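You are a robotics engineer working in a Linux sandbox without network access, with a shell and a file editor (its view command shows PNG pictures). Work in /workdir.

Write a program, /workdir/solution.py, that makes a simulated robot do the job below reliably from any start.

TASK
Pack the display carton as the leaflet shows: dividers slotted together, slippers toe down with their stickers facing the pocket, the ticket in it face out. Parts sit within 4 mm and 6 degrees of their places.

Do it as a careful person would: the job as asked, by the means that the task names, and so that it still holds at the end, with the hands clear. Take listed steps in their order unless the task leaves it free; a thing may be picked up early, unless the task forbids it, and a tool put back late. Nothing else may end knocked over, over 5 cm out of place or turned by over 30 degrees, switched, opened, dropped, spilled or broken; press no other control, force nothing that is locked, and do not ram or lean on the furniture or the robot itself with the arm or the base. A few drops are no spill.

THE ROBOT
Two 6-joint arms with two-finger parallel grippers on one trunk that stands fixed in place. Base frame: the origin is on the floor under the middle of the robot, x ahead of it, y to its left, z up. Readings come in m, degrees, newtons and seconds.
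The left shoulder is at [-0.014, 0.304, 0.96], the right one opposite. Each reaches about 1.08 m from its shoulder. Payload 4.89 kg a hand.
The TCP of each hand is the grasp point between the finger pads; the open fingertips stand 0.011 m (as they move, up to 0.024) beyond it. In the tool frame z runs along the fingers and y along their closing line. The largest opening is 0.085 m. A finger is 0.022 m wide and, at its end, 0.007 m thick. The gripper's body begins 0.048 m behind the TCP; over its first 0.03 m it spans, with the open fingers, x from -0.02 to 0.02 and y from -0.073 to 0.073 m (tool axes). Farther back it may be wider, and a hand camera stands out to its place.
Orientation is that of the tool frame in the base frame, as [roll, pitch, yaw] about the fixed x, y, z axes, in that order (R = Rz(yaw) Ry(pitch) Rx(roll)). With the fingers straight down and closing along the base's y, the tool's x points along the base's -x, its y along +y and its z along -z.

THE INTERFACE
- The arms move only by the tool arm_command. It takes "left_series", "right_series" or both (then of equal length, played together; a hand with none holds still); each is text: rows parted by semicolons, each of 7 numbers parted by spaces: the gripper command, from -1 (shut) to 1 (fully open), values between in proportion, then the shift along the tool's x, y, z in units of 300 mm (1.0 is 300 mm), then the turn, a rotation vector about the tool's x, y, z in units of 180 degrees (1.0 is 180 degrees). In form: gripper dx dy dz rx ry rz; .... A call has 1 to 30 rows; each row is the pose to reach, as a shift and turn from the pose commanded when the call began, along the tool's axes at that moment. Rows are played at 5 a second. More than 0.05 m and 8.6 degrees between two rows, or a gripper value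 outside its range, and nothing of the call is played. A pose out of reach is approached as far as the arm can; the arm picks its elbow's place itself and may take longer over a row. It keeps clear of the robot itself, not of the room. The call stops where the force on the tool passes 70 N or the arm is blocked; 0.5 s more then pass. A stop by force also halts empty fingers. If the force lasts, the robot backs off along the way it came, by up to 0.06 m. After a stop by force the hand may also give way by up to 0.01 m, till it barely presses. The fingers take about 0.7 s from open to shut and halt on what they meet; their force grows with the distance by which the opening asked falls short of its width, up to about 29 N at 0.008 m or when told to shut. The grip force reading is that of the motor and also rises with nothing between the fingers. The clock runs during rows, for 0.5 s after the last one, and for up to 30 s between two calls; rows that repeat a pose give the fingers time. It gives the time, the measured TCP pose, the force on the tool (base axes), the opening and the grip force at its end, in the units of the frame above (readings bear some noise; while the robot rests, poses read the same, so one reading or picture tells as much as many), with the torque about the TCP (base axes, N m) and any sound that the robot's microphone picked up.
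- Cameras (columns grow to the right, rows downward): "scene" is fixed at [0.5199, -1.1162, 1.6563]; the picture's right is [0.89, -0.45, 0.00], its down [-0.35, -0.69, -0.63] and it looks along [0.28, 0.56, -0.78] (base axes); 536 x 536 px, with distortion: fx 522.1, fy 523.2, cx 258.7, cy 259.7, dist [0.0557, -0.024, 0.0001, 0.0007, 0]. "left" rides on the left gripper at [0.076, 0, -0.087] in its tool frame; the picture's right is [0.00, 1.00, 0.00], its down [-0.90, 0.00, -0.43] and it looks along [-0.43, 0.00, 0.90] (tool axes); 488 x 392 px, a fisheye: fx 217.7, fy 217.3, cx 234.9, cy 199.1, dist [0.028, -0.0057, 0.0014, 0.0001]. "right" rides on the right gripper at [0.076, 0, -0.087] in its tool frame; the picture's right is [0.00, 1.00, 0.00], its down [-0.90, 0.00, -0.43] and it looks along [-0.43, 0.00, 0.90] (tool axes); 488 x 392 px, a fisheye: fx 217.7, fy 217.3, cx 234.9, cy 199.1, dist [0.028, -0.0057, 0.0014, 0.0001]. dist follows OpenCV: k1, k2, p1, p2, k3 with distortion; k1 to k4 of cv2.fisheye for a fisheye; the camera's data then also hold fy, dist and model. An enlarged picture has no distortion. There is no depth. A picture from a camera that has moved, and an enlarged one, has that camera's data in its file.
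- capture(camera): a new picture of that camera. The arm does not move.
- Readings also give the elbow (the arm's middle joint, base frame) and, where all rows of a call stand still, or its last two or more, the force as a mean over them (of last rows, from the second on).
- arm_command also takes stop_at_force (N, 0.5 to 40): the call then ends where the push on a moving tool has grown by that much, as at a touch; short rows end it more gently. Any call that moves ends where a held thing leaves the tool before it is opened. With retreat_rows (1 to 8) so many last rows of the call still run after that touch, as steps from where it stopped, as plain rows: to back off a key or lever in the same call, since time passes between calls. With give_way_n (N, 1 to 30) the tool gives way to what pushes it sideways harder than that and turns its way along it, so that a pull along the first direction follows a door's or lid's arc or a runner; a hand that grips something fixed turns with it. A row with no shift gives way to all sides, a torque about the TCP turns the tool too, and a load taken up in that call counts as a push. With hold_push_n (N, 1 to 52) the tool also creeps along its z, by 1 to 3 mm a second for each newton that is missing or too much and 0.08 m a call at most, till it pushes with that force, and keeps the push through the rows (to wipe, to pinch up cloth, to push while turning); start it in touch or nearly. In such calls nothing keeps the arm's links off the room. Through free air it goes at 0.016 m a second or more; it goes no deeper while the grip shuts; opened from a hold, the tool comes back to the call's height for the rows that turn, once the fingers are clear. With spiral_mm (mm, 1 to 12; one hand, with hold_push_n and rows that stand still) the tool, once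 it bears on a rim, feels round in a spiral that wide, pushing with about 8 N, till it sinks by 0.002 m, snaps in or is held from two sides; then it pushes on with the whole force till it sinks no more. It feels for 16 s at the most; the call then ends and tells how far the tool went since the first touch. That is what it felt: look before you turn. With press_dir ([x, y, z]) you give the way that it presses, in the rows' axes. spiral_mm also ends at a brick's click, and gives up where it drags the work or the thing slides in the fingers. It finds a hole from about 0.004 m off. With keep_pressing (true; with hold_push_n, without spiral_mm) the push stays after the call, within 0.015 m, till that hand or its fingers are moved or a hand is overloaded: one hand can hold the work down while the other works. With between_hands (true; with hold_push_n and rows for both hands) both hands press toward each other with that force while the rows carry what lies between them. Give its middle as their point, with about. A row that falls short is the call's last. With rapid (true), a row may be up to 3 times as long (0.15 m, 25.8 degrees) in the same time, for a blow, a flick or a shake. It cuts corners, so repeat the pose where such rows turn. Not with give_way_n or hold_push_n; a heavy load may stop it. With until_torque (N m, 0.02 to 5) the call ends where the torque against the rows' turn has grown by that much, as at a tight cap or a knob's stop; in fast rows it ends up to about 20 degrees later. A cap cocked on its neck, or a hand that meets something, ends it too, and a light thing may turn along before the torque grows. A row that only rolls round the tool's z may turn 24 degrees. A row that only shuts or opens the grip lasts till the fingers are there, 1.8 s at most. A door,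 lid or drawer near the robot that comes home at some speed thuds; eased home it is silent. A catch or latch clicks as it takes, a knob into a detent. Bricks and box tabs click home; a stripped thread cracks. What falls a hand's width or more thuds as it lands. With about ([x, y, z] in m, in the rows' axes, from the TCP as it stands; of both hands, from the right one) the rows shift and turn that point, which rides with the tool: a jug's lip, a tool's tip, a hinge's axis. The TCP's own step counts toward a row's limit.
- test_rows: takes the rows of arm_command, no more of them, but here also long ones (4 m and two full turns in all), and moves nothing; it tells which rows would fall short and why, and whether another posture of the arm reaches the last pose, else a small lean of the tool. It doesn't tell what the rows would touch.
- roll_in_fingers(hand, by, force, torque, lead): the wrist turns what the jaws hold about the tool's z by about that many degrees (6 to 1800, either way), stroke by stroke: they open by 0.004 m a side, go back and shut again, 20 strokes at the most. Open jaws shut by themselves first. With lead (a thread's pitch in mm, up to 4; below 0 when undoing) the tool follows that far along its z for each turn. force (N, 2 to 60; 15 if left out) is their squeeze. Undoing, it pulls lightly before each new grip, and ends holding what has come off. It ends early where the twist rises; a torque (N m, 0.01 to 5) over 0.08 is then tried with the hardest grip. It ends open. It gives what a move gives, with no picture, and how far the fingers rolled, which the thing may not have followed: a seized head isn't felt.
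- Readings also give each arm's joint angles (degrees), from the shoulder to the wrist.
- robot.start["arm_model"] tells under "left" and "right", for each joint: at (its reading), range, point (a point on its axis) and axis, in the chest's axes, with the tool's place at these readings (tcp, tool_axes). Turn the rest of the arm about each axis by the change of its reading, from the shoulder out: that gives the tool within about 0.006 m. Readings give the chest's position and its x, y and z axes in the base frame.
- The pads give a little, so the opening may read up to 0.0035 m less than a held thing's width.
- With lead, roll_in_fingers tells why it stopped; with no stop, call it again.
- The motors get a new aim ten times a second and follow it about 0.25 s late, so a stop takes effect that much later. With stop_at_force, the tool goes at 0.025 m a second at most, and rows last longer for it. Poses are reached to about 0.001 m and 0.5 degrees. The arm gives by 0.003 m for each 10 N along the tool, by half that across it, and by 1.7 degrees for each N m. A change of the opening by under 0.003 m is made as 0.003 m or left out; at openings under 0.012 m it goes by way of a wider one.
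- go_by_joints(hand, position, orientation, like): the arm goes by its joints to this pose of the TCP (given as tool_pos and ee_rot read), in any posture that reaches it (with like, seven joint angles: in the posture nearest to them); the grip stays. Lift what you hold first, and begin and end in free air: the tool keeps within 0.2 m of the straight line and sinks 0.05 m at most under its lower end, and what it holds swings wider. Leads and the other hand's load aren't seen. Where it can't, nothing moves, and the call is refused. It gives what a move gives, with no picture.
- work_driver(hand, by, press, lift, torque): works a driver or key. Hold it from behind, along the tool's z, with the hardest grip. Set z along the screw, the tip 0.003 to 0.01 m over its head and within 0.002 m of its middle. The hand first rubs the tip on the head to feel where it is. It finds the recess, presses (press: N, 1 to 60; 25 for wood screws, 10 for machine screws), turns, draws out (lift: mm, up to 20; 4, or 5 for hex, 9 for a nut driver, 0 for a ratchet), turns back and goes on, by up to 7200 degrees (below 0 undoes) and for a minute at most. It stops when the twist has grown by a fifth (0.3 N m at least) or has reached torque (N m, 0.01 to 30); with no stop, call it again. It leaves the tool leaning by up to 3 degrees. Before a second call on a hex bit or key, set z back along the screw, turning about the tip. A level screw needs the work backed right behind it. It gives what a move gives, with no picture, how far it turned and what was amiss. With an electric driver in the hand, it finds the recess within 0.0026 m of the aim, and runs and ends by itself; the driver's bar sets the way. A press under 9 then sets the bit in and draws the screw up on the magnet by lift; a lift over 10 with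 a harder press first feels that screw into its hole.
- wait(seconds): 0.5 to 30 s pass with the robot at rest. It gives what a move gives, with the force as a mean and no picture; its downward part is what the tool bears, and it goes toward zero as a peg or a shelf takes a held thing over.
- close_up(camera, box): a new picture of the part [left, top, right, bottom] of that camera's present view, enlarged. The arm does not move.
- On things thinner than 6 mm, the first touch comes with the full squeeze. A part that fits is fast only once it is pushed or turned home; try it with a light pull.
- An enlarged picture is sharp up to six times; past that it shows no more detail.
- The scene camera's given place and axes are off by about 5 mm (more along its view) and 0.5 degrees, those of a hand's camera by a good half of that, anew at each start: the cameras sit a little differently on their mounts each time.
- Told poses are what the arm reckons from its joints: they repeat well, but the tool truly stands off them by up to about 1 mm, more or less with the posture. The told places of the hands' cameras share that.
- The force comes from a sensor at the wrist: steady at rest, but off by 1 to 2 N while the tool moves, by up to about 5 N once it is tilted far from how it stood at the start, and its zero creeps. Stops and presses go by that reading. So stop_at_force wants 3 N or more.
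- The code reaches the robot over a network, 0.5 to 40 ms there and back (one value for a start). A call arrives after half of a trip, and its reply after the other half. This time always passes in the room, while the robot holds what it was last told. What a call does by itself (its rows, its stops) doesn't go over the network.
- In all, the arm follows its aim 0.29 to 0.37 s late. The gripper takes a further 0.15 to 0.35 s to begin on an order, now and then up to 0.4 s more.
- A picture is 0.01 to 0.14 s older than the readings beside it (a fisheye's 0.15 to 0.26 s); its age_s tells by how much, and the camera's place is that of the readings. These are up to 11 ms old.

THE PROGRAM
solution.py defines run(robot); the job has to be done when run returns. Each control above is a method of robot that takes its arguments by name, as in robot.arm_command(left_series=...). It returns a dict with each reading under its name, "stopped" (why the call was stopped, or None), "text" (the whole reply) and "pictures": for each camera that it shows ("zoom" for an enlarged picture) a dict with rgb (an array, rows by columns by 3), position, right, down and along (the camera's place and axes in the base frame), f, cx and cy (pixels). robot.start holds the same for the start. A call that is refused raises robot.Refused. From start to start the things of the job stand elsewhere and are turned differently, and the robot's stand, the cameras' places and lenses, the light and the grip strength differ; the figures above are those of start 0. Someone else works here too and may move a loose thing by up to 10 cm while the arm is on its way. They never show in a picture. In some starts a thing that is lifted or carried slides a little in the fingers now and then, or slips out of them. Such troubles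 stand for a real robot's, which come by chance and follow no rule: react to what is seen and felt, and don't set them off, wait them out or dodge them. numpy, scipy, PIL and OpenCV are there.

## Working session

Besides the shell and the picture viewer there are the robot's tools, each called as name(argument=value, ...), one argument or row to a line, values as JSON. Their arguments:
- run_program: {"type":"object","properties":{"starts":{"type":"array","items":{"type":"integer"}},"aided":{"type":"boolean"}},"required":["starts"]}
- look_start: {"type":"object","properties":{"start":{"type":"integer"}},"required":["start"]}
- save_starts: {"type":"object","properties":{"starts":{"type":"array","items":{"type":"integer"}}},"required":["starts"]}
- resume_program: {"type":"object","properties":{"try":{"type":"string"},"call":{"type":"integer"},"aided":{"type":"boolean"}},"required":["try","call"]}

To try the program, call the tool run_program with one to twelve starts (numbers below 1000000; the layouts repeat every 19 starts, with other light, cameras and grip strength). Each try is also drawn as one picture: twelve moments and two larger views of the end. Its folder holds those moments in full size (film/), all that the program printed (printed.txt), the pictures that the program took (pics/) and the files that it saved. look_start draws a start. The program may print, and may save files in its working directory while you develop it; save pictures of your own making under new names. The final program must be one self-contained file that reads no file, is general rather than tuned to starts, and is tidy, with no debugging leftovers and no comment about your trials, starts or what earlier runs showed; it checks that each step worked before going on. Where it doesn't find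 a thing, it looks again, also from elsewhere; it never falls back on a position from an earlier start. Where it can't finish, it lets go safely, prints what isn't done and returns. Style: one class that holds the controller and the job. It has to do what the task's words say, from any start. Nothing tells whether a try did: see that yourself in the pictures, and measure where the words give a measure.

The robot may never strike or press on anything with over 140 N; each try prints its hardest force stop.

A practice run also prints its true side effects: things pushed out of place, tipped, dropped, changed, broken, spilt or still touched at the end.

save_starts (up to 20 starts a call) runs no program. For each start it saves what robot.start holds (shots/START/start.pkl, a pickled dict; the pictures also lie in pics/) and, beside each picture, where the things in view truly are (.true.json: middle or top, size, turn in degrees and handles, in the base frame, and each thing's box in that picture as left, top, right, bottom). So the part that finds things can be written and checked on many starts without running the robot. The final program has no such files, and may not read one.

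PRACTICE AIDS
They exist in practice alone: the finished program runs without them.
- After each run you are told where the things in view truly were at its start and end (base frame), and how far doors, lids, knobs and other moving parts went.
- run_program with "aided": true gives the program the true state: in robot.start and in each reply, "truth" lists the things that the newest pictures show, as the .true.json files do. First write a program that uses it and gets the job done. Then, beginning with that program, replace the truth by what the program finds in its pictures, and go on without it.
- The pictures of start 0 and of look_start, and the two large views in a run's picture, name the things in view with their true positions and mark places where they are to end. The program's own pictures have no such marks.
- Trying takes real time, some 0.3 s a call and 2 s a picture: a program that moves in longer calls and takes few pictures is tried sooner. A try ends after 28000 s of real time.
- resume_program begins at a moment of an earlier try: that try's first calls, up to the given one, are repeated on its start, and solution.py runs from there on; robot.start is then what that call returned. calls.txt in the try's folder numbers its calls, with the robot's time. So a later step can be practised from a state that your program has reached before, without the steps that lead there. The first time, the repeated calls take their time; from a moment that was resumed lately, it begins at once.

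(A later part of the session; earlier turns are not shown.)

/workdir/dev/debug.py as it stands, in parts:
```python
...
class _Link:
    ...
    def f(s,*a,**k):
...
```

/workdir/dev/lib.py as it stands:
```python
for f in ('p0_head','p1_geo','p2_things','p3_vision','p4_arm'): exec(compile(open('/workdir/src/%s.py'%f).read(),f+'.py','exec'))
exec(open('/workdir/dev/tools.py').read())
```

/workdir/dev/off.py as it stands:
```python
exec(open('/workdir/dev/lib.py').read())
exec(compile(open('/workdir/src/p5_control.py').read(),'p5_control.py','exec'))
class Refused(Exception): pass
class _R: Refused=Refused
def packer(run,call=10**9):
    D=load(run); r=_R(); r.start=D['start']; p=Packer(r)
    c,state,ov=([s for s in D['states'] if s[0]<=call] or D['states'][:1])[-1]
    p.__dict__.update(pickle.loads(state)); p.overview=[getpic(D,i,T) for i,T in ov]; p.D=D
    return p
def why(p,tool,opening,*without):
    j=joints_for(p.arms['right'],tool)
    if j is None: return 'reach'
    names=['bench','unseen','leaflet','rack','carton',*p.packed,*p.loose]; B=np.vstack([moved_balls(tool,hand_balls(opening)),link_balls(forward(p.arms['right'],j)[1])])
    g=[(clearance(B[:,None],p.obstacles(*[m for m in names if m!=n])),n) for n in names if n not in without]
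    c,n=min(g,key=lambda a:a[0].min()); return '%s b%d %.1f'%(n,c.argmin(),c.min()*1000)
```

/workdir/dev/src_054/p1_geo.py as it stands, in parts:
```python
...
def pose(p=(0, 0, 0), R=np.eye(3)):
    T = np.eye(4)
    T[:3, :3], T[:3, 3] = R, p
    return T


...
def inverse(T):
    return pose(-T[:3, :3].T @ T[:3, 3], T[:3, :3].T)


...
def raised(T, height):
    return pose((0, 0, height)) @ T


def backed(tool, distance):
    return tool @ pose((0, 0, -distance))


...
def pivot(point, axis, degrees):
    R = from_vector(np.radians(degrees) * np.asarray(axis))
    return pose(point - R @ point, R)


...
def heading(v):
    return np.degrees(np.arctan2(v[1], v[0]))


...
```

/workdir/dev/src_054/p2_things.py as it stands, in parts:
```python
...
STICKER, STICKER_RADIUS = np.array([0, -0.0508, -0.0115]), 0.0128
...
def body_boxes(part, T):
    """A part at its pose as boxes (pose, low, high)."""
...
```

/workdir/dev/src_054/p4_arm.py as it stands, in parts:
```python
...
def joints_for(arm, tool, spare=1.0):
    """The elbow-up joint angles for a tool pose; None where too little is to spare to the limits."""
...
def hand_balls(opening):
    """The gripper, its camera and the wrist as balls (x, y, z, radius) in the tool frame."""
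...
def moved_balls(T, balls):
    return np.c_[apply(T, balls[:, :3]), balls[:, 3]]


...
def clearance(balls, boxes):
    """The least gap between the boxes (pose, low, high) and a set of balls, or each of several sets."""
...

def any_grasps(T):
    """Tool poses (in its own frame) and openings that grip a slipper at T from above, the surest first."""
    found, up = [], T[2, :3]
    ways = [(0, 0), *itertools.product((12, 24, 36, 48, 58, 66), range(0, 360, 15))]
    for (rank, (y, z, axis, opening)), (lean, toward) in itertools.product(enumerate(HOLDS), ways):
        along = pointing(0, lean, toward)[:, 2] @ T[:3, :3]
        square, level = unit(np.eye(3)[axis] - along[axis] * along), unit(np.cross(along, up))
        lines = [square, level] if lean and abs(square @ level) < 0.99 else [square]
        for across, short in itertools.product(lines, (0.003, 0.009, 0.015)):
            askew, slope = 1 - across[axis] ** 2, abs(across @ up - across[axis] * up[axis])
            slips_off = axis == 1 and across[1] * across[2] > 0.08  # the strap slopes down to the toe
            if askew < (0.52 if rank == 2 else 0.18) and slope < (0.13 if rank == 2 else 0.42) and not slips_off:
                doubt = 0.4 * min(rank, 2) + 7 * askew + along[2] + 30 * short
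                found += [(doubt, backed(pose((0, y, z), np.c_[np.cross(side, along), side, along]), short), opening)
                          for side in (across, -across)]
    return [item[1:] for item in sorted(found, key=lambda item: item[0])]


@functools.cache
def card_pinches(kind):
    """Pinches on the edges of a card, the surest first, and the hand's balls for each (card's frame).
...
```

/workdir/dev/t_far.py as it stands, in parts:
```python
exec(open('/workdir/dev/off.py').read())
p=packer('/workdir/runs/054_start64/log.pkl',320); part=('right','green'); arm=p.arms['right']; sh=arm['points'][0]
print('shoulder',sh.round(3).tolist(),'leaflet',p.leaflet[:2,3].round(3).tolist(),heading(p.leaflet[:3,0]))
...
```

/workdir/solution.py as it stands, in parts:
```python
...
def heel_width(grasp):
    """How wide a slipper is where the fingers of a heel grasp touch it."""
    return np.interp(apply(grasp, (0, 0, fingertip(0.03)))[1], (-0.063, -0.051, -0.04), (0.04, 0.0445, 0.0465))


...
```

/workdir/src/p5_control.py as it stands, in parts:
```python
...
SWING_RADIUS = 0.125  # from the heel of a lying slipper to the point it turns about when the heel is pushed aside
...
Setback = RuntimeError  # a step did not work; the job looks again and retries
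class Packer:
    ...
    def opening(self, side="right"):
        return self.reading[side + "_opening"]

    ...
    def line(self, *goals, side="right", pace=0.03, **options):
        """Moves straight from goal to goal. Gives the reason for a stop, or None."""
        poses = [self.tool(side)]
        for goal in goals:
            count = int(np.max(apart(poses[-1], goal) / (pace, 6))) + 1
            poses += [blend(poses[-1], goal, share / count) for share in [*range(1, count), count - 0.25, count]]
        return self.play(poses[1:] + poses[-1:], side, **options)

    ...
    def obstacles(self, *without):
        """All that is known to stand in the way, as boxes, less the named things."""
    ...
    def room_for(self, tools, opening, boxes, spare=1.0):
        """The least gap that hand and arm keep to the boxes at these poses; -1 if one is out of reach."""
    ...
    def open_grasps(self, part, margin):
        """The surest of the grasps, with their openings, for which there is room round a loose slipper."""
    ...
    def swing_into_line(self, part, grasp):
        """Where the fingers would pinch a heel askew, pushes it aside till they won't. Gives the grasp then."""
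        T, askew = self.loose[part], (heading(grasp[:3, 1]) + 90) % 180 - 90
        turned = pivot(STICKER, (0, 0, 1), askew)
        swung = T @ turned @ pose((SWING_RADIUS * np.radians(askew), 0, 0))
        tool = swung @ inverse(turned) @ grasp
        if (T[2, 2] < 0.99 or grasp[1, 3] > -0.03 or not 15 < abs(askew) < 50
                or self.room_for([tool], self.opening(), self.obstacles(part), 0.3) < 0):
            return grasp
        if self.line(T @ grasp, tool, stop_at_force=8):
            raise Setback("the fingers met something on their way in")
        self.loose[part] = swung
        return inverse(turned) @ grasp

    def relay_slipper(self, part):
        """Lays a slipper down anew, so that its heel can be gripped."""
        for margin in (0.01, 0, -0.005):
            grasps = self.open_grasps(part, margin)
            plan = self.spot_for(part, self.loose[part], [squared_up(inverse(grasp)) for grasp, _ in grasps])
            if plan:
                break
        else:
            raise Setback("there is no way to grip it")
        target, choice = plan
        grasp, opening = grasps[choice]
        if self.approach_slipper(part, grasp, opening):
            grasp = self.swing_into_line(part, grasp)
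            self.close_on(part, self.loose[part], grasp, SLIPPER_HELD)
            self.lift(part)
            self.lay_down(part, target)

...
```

View /workdir/shots/7/pics/000_scene.png

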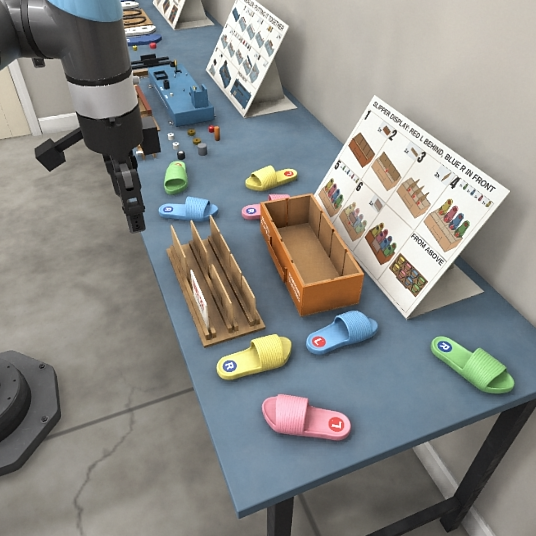

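```bash
cd /workdir && cat > /tmp/t2.py <<'E'
exec(open('/workdir/dev/off.py').read())
import sys,glob,collections,inspect,re
part=('right','green')
p=packer('/workdir/runs/054_start64/log.pkl',0); T=p.loose[part]; p.loose={part:T}
print(T[:3,3],heading(T[:3,0]))
src=open('/workdir/src/p4_arm.py').read(); f=src[src.index('def any_grasps'):src.index('@functools.cache\ndef card_pinches')]
for leans,step in (("(12, 24, 36, 48, 58, 66)",15),("(12, 24, 36, 48, 58, 66, 72)",15),("(12, 24, 36, 48, 58, 66, 72,78)",5)):
    exec(f.replace("(12, 24, 36, 48, 58, 66)",leans).replace("range(0, 360, 15)","range(0,360,%d)"%step))
    print(leans,step)
    for G,o in any_grasps(T):
        if joints_for(p.arms['right'],T@G) is not None and (T@G)[2,0]>0:
            W=T@G
            print('  lean %.0f toward %.0f askew %.0f hold'%(np.degrees(np.arccos(-W[2,2])),heading(W[:3,2]),(heading(G[:3,1])+90)%180-90),(G[:3,3]*1000).round(),o,why(p,W,o,part),'|',why(p,raised(W,.04),o,part),'| self %.1f'%(1e3*clearance(moved_balls(G,hand_balls(o)),body_boxes(part,np.eye(4)))))
E
python3 /tmp/t2.py | head -90
```

```text
[ 1.06 -0.79  0.77] -158.85736328171296
(12, 24, 36, 48, 58, 66) 15
  lean 48 toward -45 askew 24 hold [  1. -47. -10.] 0.08 carton b29 -29.8 | carton b29 4.1 | self 10.2
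  lean 58 toward -45 askew 24 hold [  1. -47. -10.] 0.08 carton b29 -50.0 | carton b29 -41.7 | self 10.4
  lean 48 toward -45 askew 24 hold [  3. -51.  -6.] 0.08 carton b29 -28.7 | leaflet b14 4.7 | self 12.1
  lean 66 toward 0 askew -21 hold [  3. -56. -15.] 0.04 bench b28 -40.6 | bench b28 -0.6 | self 0.7
  lean 66 toward -30 askew -51 hold [  2. -57. -15.] 0.04 bench b28 -43.3 | carton b29 -14.5 | self 0.7
  lean 58 toward -45 askew 24 hold [  3. -52.  -7.] 0.08 carton b29 -53.1 | carton b29 -40.5 | self 12.3
  lean 48 toward -45 askew 24 hold [  5. -55.  -2.] 0.08 carton b29 -27.0 | leaflet b14 3.3 | self 11.8
  lean 66 toward -45 askew 24 hold [  3. -53.  -8.] 0.08 carton b29 -59.8 | carton b29 -59.8 | self 12.3
  lean 66 toward 0 askew -21 hold [  8. -58. -12.] 0.04 bench b28 -38.1 | bench b28 1.9 | self -1.6
  lean 66 toward -30 askew -51 hold [  5. -61. -12.] 0.04 bench b28 -40.9 | carton b29 -14.5 | self -1.6
  lean 58 toward -45 askew 24 hold [  5. -57.  -4.] 0.08 carton b29 -56.2 | carton b29 -38.4 | self 11.8
  lean 66 toward -45 askew 24 hold [  6. -58.  -6.] 0.08 carton b29 -63.2 | carton b29 -63.2 | self 11.7
  lean 66 toward 0 askew -21 hold [ 13. -60. -10.] 0.04 bench b28 -35.6 | bench b28 4.4 | self -1.4
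  lean 66 toward -30 askew -51 hold [  9. -66. -10.] 0.04 bench b28 -38.5 | carton b29 -13.9 | self -1.3
(12, 24, 36, 48, 58, 66, 72) 15
  lean 72 toward 0 askew -21 hold [  3. -56. -15.] 0.04 bench b28 -69.3 | bench b28 -29.3 | self 2.7
  lean 72 toward -30 askew -51 hold [  2. -57. -15.] 0.04 bench b28 -71.0 | bench b28 -31.0 | self 2.7
  lean 48 toward -45 askew 24 hold [  1. -47. -10.] 0.08 carton b29 -29.8 | carton b29 4.1 | self 10.2
  lean 72 toward 0 askew -21 hold [  8. -58. -13.] 0.04 bench b28 -67.4 | bench b28 -27.4 | self 0.8
  lean 72 toward -30 askew -51 hold [  5. -62. -13.] 0.04 bench b28 -69.2 | bench b28 -29.2 | self 0.8
  lean 58 toward -45 askew 24 hold [  1. -47. -10.] 0.08 carton b29 -50.0 | carton b29 -41.7 | self 10.4
  lean 48 toward -45 askew 24 hold [  3. -51.  -6.] 0.08 carton b29 -28.7 | leaflet b14 4.7 | self 12.1
  lean 72 toward 0 askew -21 hold [ 13. -60. -11.] 0.04 bench b28 -65.6 | bench b28 -25.6 | self 0.1
  lean 72 toward -30 askew -51 hold [  9. -66. -11.] 0.04 bench b28 -67.3 | bench b28 -27.3 | self 0.1
  lean 72 toward 15 askew -6 hold [ 14. -57. -11.] 0.04 bench b28 -61.1 | bench b28 -21.1 | self 0.9
  lean 66 toward 0 askew -21 hold [  3. -56. -15.] 0.04 bench b28 -40.6 | bench b28 -0.6 | self 0.7
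  lean 66 toward -30 askew -51 hold [  2. -57. -15.] 0.04 bench b28 -43.3 | carton b29 -14.5 | self 0.7
  lean 58 toward -45 askew 24 hold [  3. -52.  -7.] 0.08 carton b29 -53.1 | carton b29 -40.5 | self 12.3
  lean 48 toward -45 askew 24 hold [  5. -55.  -2.] 0.08 carton b29 -27.0 | leaflet b14 3.3 | self 11.8
  lean 66 toward -45 askew 24 hold [  3. -53.  -8.] 0.08 carton b29 -59.8 | carton b29 -59.8 | self 12.3
  lean 66 toward 0 askew -21 hold [  8. -58. -12.] 0.04 bench b28 -38.1 | bench b28 1.9 | self -1.6
  lean 66 toward -30 askew -51 hold [  5. -61. -12.] 0.04 bench b28 -40.9 | carton b29 -14.5 | self -1.6
  lean 58 toward -45 askew 24 hold [  5. -57.  -4.] 0.08 carton b29 -56.2 | carton b29 -38.4 | self 11.8
  lean 66 toward -45 askew 24 hold [  6. -58.  -6.] 0.08 carton b29 -63.2 | carton b29 -63.2 | self 11.7
  lean 66 toward 0 askew -21 hold [ 13. -60. -10.] 0.04 bench b28 -35.6 | bench b28 4.4 | self -1.4
  lean 66 toward -30 askew -51 hold [  9. -66. -10.] 0.04 bench b28 -38.5 | carton b29 -13.9 | self -1.3
(12, 24, 36, 48, 58, 66, 72,78) 5
  lean 78 toward -15 askew -36 hold [  2. -57. -15.] 0.04 bench b28 -98.5 | bench b28 -58.5 | self 4.4
  lean 78 toward -30 askew -51 hold [  2. -57. -15.] 0.04 bench b28 -98.5 | bench b28 -58.5 | self 3.8
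  lean 78 toward -5 askew -26 hold [  3. -56. -15.] 0.04 bench b28 -98.0 | bench b28 -58.0 | self 3.9
  lean 48 toward -50 askew 19 hold [  2. -51.  -6.] 0.08 carton b29 -32.8 | leaflet b14 4.5 | self 12.7
  lean 78 toward -15 askew -36 hold [  7. -60. -14.] 0.04 bench b28 -97.2 | bench b28 -57.2 | self 3.3
  lean 78 toward 0 askew -21 hold [  8. -58. -14.] 0.04 bench b28 -96.5 | bench b28 -56.5 | self 3.2
  lean 78 toward -35 askew -56 hold [  5. -62. -14.] 0.04 bench b28 -97.2 | bench b28 -57.2 | self 3.2
  lean 78 toward -30 askew -51 hold [  6. -62. -14.] 0.04 bench b28 -97.3 | bench b28 -57.3 | self 3.2
  lean 78 toward -5 askew -26 hold [  8. -59. -14.] 0.04 bench b28 -96.8 | bench b28 -56.8 | self 3.2
  lean 72 toward 0 askew -21 hold [  3. -56. -15.] 0.04 bench b28 -69.3 | bench b28 -29.3 | self 2.7
  lean 72 toward -30 askew -51 hold [  2. -57. -15.] 0.04 bench b28 -71.0 | bench b28 -31.0 | self 2.7
  lean 72 toward -20 askew -41 hold [  2. -57. -15.] 0.04 bench b28 -71.0 | bench b28 -31.0 | self 2.7
  lean 72 toward -10 askew -31 hold [  2. -56. -15.] 0.04 bench b28 -70.5 | bench b28 -30.5 | self 2.7
  lean 72 toward -5 askew -26 hold [  3. -56. -15.] 0.04 bench b28 -70.0 | bench b28 -30.0 | self 2.7
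  lean 58 toward -50 askew 19 hold [  2. -52.  -7.] 0.08 carton b29 -64.7 | carton b29 -40.9 | self 12.7
  lean 48 toward -50 askew 19 hold [  4. -56.  -2.] 0.08 carton b29 -29.7 | leaflet b14 1.6 | self 12.6
  lean 78 toward 0 askew -21 hold [ 14. -60. -13.] 0.04 bench b28 -95.2 | bench b28 -55.2 | self 2.2
  lean 78 toward 5 askew -16 hold [ 14. -59. -13.] 0.04 bench b28 -94.7 | bench b28 -54.7 | self 2.3
  lean 78 toward -35 askew -56 hold [  8. -67. -13.] 0.04 bench b28 -96.0 | bench b28 -56.0 | self 2.3
  lean 78 toward -30 askew -51 hold [  9. -66. -13.] 0.04 bench b28 -96.0 | bench b28 -56.0 | self 2.2
  lean 78 toward -15 askew -36 hold [ 12. -64. -13.] 0.04 bench b28 -96.0 | bench b28 -56.0 | self 3.5
  lean 78 toward -5 askew -26 hold [ 13. -61. -13.] 0.04 bench b28 -95.5 | bench b28 -55.5 | self 2.3
  lean 48 toward -45 askew 24 hold [  1. -47. -10.] 0.08 carton b29 -29.8 | carton b29 4.1 | self 10.2
  lean 72 toward 0 askew -21 hold [  8. -58. -13.] 0.04 bench b28 -67.4 | bench b28 -27.4 | self 0.8
  lean 72 toward -30 askew -51 hold [  5. -62. -13.] 0.04 bench b28 -69.2 | bench b28 -29.2 | self 0.8
  lean 72 toward -20 askew -41 hold [  6. -61. -13.] 0.04 bench b28 -69.2 | bench b28 -29.2 | self 1.1
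  lean 72 toward -10 askew -31 hold [  7. -59. -13.] 0.04 bench b28 -68.7 | bench b28 -28.7 | self 1.2
  lean 72 toward -5 askew -26 hold [  8. -59. -13.] 0.04 bench b28 -68.2 | bench b28 -28.2 | self 0.9
  lean 58 toward -50 askew 19 hold [  4. -57.  -4.] 0.08 carton b29 -61.3 | carton b29 -37.7 | self 12.6
  lean 58 toward -45 askew 24 hold [  1. -47. -10.] 0.08 carton b29 -50.0 | carton b29 -41.7 | self 10.4
  lean 48 toward -45 askew 24 hold [  3. -51.  -6.] 0.08 carton b29 -28.7 | leaflet b14 4.7 | self 12.1
  lean 72 toward 0 askew -21 hold [ 13. -60. -11.] 0.04 bench b28 -65.6 | bench b28 -25.6 | self 0.1
  lean 72 toward -30 askew -51 hold [  9. -66. -11.] 0.04 bench b28 -67.3 | bench b28 -27.3 | self 0.1
  lean 72 toward -20 askew -41 hold [ 11. -64. -11.] 0.04 bench b28 -67.3 | bench b28 -27.3 | self 1.1
  lean 72 toward -10 askew -31 hold [ 12. -62. -11.] 0.04 bench b28 -66.8 | bench b28 -26.8 | self 0.9
  lean 72 toward 15 askew -6 hold [ 14. -57. -11.] 0.04 bench b28 -61.1 | bench b28 -21.1 | self 0.9
  lean 72 toward -5 askew -26 hold [ 13. -61. -11.] 0.04 bench b28 -66.3 | bench b28 -26.3 | self 0.3
  lean 66 toward -35 askew -56 hold [  2. -57. -15.] 0.04 bench b28 -43.0 | carton b29 -32.7 | self 0.7
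  lean 66 toward 0 askew -21 hold [  3. -56. -15.] 0.04 bench b28 -40.6 | bench b28 -0.6 | self 0.7
  lean 66 toward -30 askew -51 hold [  2. -57. -15.] 0.04 bench b28 -43.3 | carton b29 -14.5 | self 0.7
  lean 66 toward -25 askew -46 hold [  2. -57. -15.] 0.04 bench b28 -43.4 | bench b28 -3.4 | self 0.7
  lean 66 toward 10 askew -11 hold [  3. -56. -15.] 0.04 bench b28 -37.0 | bench b28 3.0 | self 0.7
  lean 58 toward -45 askew 24 hold [  3. -52.  -7.] 0.08 carton b29 -53.1 | carton b29 -40.5 | self 12.3
  lean 48 toward -45 askew 24 hold [  5. -55.  -2.] 0.08 carton b29 -27.0 | leaflet b14 3.3 | self 11.8
  lean 66 toward -45 askew 24 hold [  3. -53.  -8.] 0.08 carton b29 -59.8 | carton b29 -59.8 | self 12.3
  lean 66 toward -35 askew -56 hold [  5. -62. -12.] 0.04 bench b28 -40.6 | carton b29 -33.3 | self -1.5
  lean 66 toward 0 askew -21 hold [  8. -58. -12.] 0.04 bench b28 -38.1 | bench b28 1.9 | self -1.6
  lean 66 toward 20 askew -1 hold [  8. -55. -12.] 0.04 bench b28 -27.7 | bench b28 12.3 | self -1.2
  lean 66 toward -30 askew -51 hold [  5. -61. -12.] 0.04 bench b28 -40.9 | carton b29 -14.5 | self -1.6
  lean 66 toward -25 askew -46 hold [  6. -61. -12.] 0.04 bench b28 -40.9 | bench b28 -0.9 | self -1.3
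  lean 66 toward 10 askew -11 hold [  8. -57. -12.] 0.04 bench b28 -34.4 | bench b28 5.6 | self -1.4
```

```bash
cd /workdir && cat > /tmp/t2.py <<'E'
exec(open('/workdir/dev/off.py').read())
part=('right','green')
p=packer('/workdir/runs/054_start64/log.pkl',0); T=p.loose[part]; p.loose={part:T}
src=open('/workdir/src/p4_arm.py').read(); f=src[src.index('def any_grasps'):src.index('@functools.cache\ndef card_pinches')]
exec(f.replace("(12, 24, 36, 48, 58, 66)","range(30,67,3)").replace("range(0, 360, 15)","range(-70,0,5)").replace("(0.52 if","(0.8 if"))
tab={}
for G,o in any_grasps(T):
    W=T@G
    if o==0.08 and joints_for(p.arms['right'],W) is not None:
        k=(round(np.degrees(np.arccos(-W[2,2]))),round(heading(W[:3,2])))
        tab[k]=max(tab.get(k,-999),1e3*p.room_for([W,backed(W,.07),raised(W,.04)],o,p.obstacles(part)))
print('    ',*['%4d'%t for t in range(-70,0,5)])
for l in range(30,67,3): print('%4d'%l,*['%4.0f'%tab[l,t] if (l,t) in tab else '   .' for t in range(-70,0,5)])
E
python3 /tmp/t2.py | head -30
```

```text
      -70  -65  -60  -55  -50  -45  -40  -35  -30  -25  -20  -15  -10   -5
  30    .    .    .    .    .    .    .    .    .    .    .    .    .    .
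  33    .    .    .    .    .    .    .   10   11   12   12   12   12    .
  36    .    .    .    .    .    .    8    8    9   11   11   11   11    .
  39    .    .    .    .    .    2    6    7    8   11   11   11   11    .
  42    .    .    .    .   -3    1    5    6    7   10   10   10   10    .
  45    .    .    .    .  -15  -13   -7    1    6   10   10   10   10    .
  48    .    .    .    .  -30  -27  -20  -10    2    5    5    9    9    .
  51    .    .    .    .  -44  -40  -29  -16   -4   -2   -2    9    9    .
  54    .    .    .    .  -58  -46  -33  -19  -10  -10  -10    8    8    .
  57    .    .    .    .  -63  -49  -35  -23  -17  -17  -17    8    8    .
  60    .    .    .    .  -59  -52  -38  -26  -25  -25  -25  -25   -4    .
  63    .    .    .    .  -56  -54  -40  -32  -32  -32  -32  -32  -19    .
  66    .    .    .    .    .  -60  -41  -40  -40  -40  -40  -40  -34    .
```

```bash
cd /workdir && sed -i 's/(12, 24, 36, 48, 58, 66), range(0, 360, 15)/(12, 24, 36, 42, 48, 58, 66), range(0, 360, 15)/' src/p4_arm.py && cat > /tmp/t1.py <<'E'
exec(open('/workdir/dev/off.py').read())
part=('right','green')
p=packer('/workdir/runs/054_start64/log.pkl',245); T=p.loose[part]
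for d in (-0.01,0,0.005,0.01,0.02,0.03):
    p.loose[part]=pose((d,-d/2,0))@T; out=[]
    for margin in (0.01,0,-0.005):
        g=p.open_grasps(part,margin); out.append((len(g),[(round((heading(G[:3,1])+90)%180-90),round(np.degrees(np.arccos(-G[2,2]))),round(G[2,3]*1000)) for G,o in g[:2]]))
    print(d,out)
E
python3 /tmp/t1.py; grep -h "SWING\|LIFTED" runs/055*/out.txt | paste - - | grep -v none | cut -c1-150
```

```text
-0.01 [(2, [(69, 58, 21), (69, 58, 21)]), (6, [(69, 58, 21), (69, 58, 21)]), (9, [(69, 58, 21), (69, 58, 21)])]
0 [(0, []), (2, [(39, 36, 0), (39, 42, -1)]), (5, [(24, 42, -1), (24, 42, -1)])]
0.005 [(0, []), (3, [(39, 36, 0), (39, 42, -1)]), (5, [(24, 42, -1), (24, 42, -1)])]
0.01 [(0, []), (2, [(39, 42, -1), (39, 48, -2)]), (2, [(39, 42, -1), (39, 48, -2)])]
0.02 [(1, [(39, 42, -1)]), (2, [(39, 42, -1), (39, 48, -2)]), (2, [(39, 42, -1), (39, 48, -2)])]
0.03 [(0, []), (0, []), (0, [])]
```

```bash
cd /workdir && cat > /tmp/t1.py <<'E'
exec(open('/workdir/dev/off.py').read())
part=('right','green')
p=packer('/workdir/runs/054_start64/log.pkl',245); T0=p.loose[part]
for d in (0,0.005,0.01,0.02):
    T=p.loose[part]=pose((d,-d/2,0))@T0
    for G,o in p.open_grasps(part,0)[:2]+p.open_grasps(part,-0.005)[:1]:
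        a=(heading(G[:3,1])+90)%180-90; turned=pivot(STICKER,(0,0,1),a)
        print(d,round(a),round(np.degrees(np.arccos(-G[2,2]))),[round(1e3*p.room_for([raised(T@turned@pose((SWING_RADIUS*np.radians(a),y,0))@inverse(turned)@G,h) for h in (0,.04)],o,p.obstacles(part),0.3)) for y in (0,0.01,0.015,0.022)])
E
python3 /tmp/t1.py; grep -h "SWING\|LIFTED\|opening" runs/055_start121/out.txt | head
```

```text
0 39 36 [11, 11, 11, 11]
0 39 42 [10, 10, 10, 10]
0 24 42 [10, 10, 10, 10]
0.005 39 36 [11, 11, 11, 11]
0.005 39 42 [10, 10, 10, 10]
0.005 24 42 [10, 10, 10, 10]
0.01 39 42 [10, 10, 10, 10]
0.01 39 48 [5, 5, 5, 5]
0.01 39 42 [10, 10, 10, 10]
0.02 39 42 [10, 10, 10, -1000]
0.02 39 48 [5, 5, 5, 5]
0.02 39 42 [10, 10, 10, -1000]
   60 c23   opening 33.7 30.9 [-0.2 -0.7 -0.4 -3.8  0.  -0.8]
   90 c33   opening 30.0 32.7 [-0.  -0.1 -1.6 -0.1 -0.  -0. ]
```

```bash
cd /workdir && python3 - <<'E'
p='src/p5_control.py'; s=open(p).read()
a=s.index('        swung = T @ turned @ pose((SWING_RADIUS'); b=s.index('    def relay_slipper')
s=s[:a]+'''        pushed, square = T @ turned @ pose((SWING_RADIUS * np.radians(askew), 0, 0)), inverse(turned) @ grasp
        swung = pushed @ pose((0, heel_width(square) / 2 * abs(np.tan(np.radians(askew))), 0))
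        if (T[2, 2] < 0.99 or grasp[1, 3] > -0.03 or not 15 < abs(askew) < 50
                or self.room_for([pushed @ square, swung @ square], self.opening(), self.obstacles(part), 0.1) < 0):
            return grasp
        if self.line(T @ grasp, pushed @ square, stop_at_force=8):
            raise Setback("the fingers met something on their way in")
        self.loose[part] = swung
        return square

'''+s[b:]
open(p,'w').write(s)
E
awk 'length>120' src/*.py; ./build.sh dev/debug.py; tail -12 solution.py; cat dev/fin.py | head -30
```

```text
1908 solution.py
    tr=_truth['now']; t=[t for t in tr if t['name'].startswith(' '.join(part))]; ds=[u['centre'] for u in tr if 'divider' in u['name']]
    return ((np.array(t[0]['centre'])-np.mean(ds,0)*(1,1,0))@p.carton[:3,:3]-PLACES[part][:3,3]-(0,0,BENCH))*1000 if t else None
def job(p): p.work()
def run(robot):
    p=Packer(_Link(robot)); _cur[0]=p
    try: job(p)
    except Exception: _tb.print_exc(file=_out); print('EXC',_tb.format_exc()[-150:])
    try:
        for k,v in PLACES.items():
            if k[0] in ('left','right') and 'now' in _truth: d=_true(p,k); print('TRUE',k[0][0].upper()+k[1][0],None if d is None else d.round(1),file=_out)
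    except Exception: pass
    _out.close(); _pk.dump(dict(pics=_pics,fits=_fits,states=_states,truth=_truth.get('all'),start={k:v for k,v in robot.start.items()}),open('log.pkl','wb'))
# fin.py prefixes: last measurement against truth
exec(open('/workdir/dev/lib.py').read())
import re
np.set_printoptions(precision=1)
def true_offsets(tr):
    c=[t for t in tr if 'carton' in t['name']][0]; ds=np.array([t['centre'] for t in tr if 'short' in t['name']]); ds=ds[np.argsort(-ds[:,1])]
    lg=[t for t in tr if 'long' in t['name']][0]
    yaw=np.clip(np.mean([c['yaw'],lg['yaw'],heading(ds[2]-ds[0])]),c['yaw']-.5,c['yaw']+.5); R=turn('z',yaw)
    o=np.array(c['centre'])+R@(0,.004,0); o=o+np.clip((np.vstack([ds,lg['centre']]).mean(0)-o)/2,-.0004,.0004); o[2]=BENCH
    return {p:((np.array(t['centre'])-o)@R-PLACES[p][:3,3])*1000 for p in SLIPPERS for t in tr if t['name'].startswith(' '.join(p))}
if __name__=='__main__':
  A={};bad=[]
  for pre in sys.argv[1:]:
    for d in sorted(glob.glob('/workdir/runs/%s*'%pre)):
        if 'is packed' not in open(d+'/printed.txt').read(): continue
        t=true_offsets(load(d+'/log.pkl')['truth'][-1][2]); last={}
        for l in open(d+'/out.txt'):
            m=re.search(r"PLACED \('(\w+)', '([\w ]+)'\) \[(.*)\]",l)
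            if m: last[m[1],m[2]]=np.array(m[3].split(),float)
        for p in SLIPPERS:
            A.setdefault(p,[]).append(np.r_[t[p][:2],last[p][:2],last[p][3:]])
            if np.linalg.norm(t[p])>3.3: bad.append('%s %s%s true %s seen %s'%(d[-11:],p[0][0],p[1][0],t[p],last[p]))
  for p,v in A.items(): v=np.array(v); e=v[:,2:4]-v[:,:2]; print(p[0][0],p[1][0],'true',v[:,:2].mean(0),v[:,:2].std(0),'err',e.mean(0),e.std(0),'rot',v[:,4:].mean(0),v[:,4:].std(0))
  print(*bad,sep='\n'); print(np.percentile([np.linalg.norm(x[:2]) for v in A.values() for x in v],[50,75,90,95,99,100]),sum(map(len,A.values())))
```

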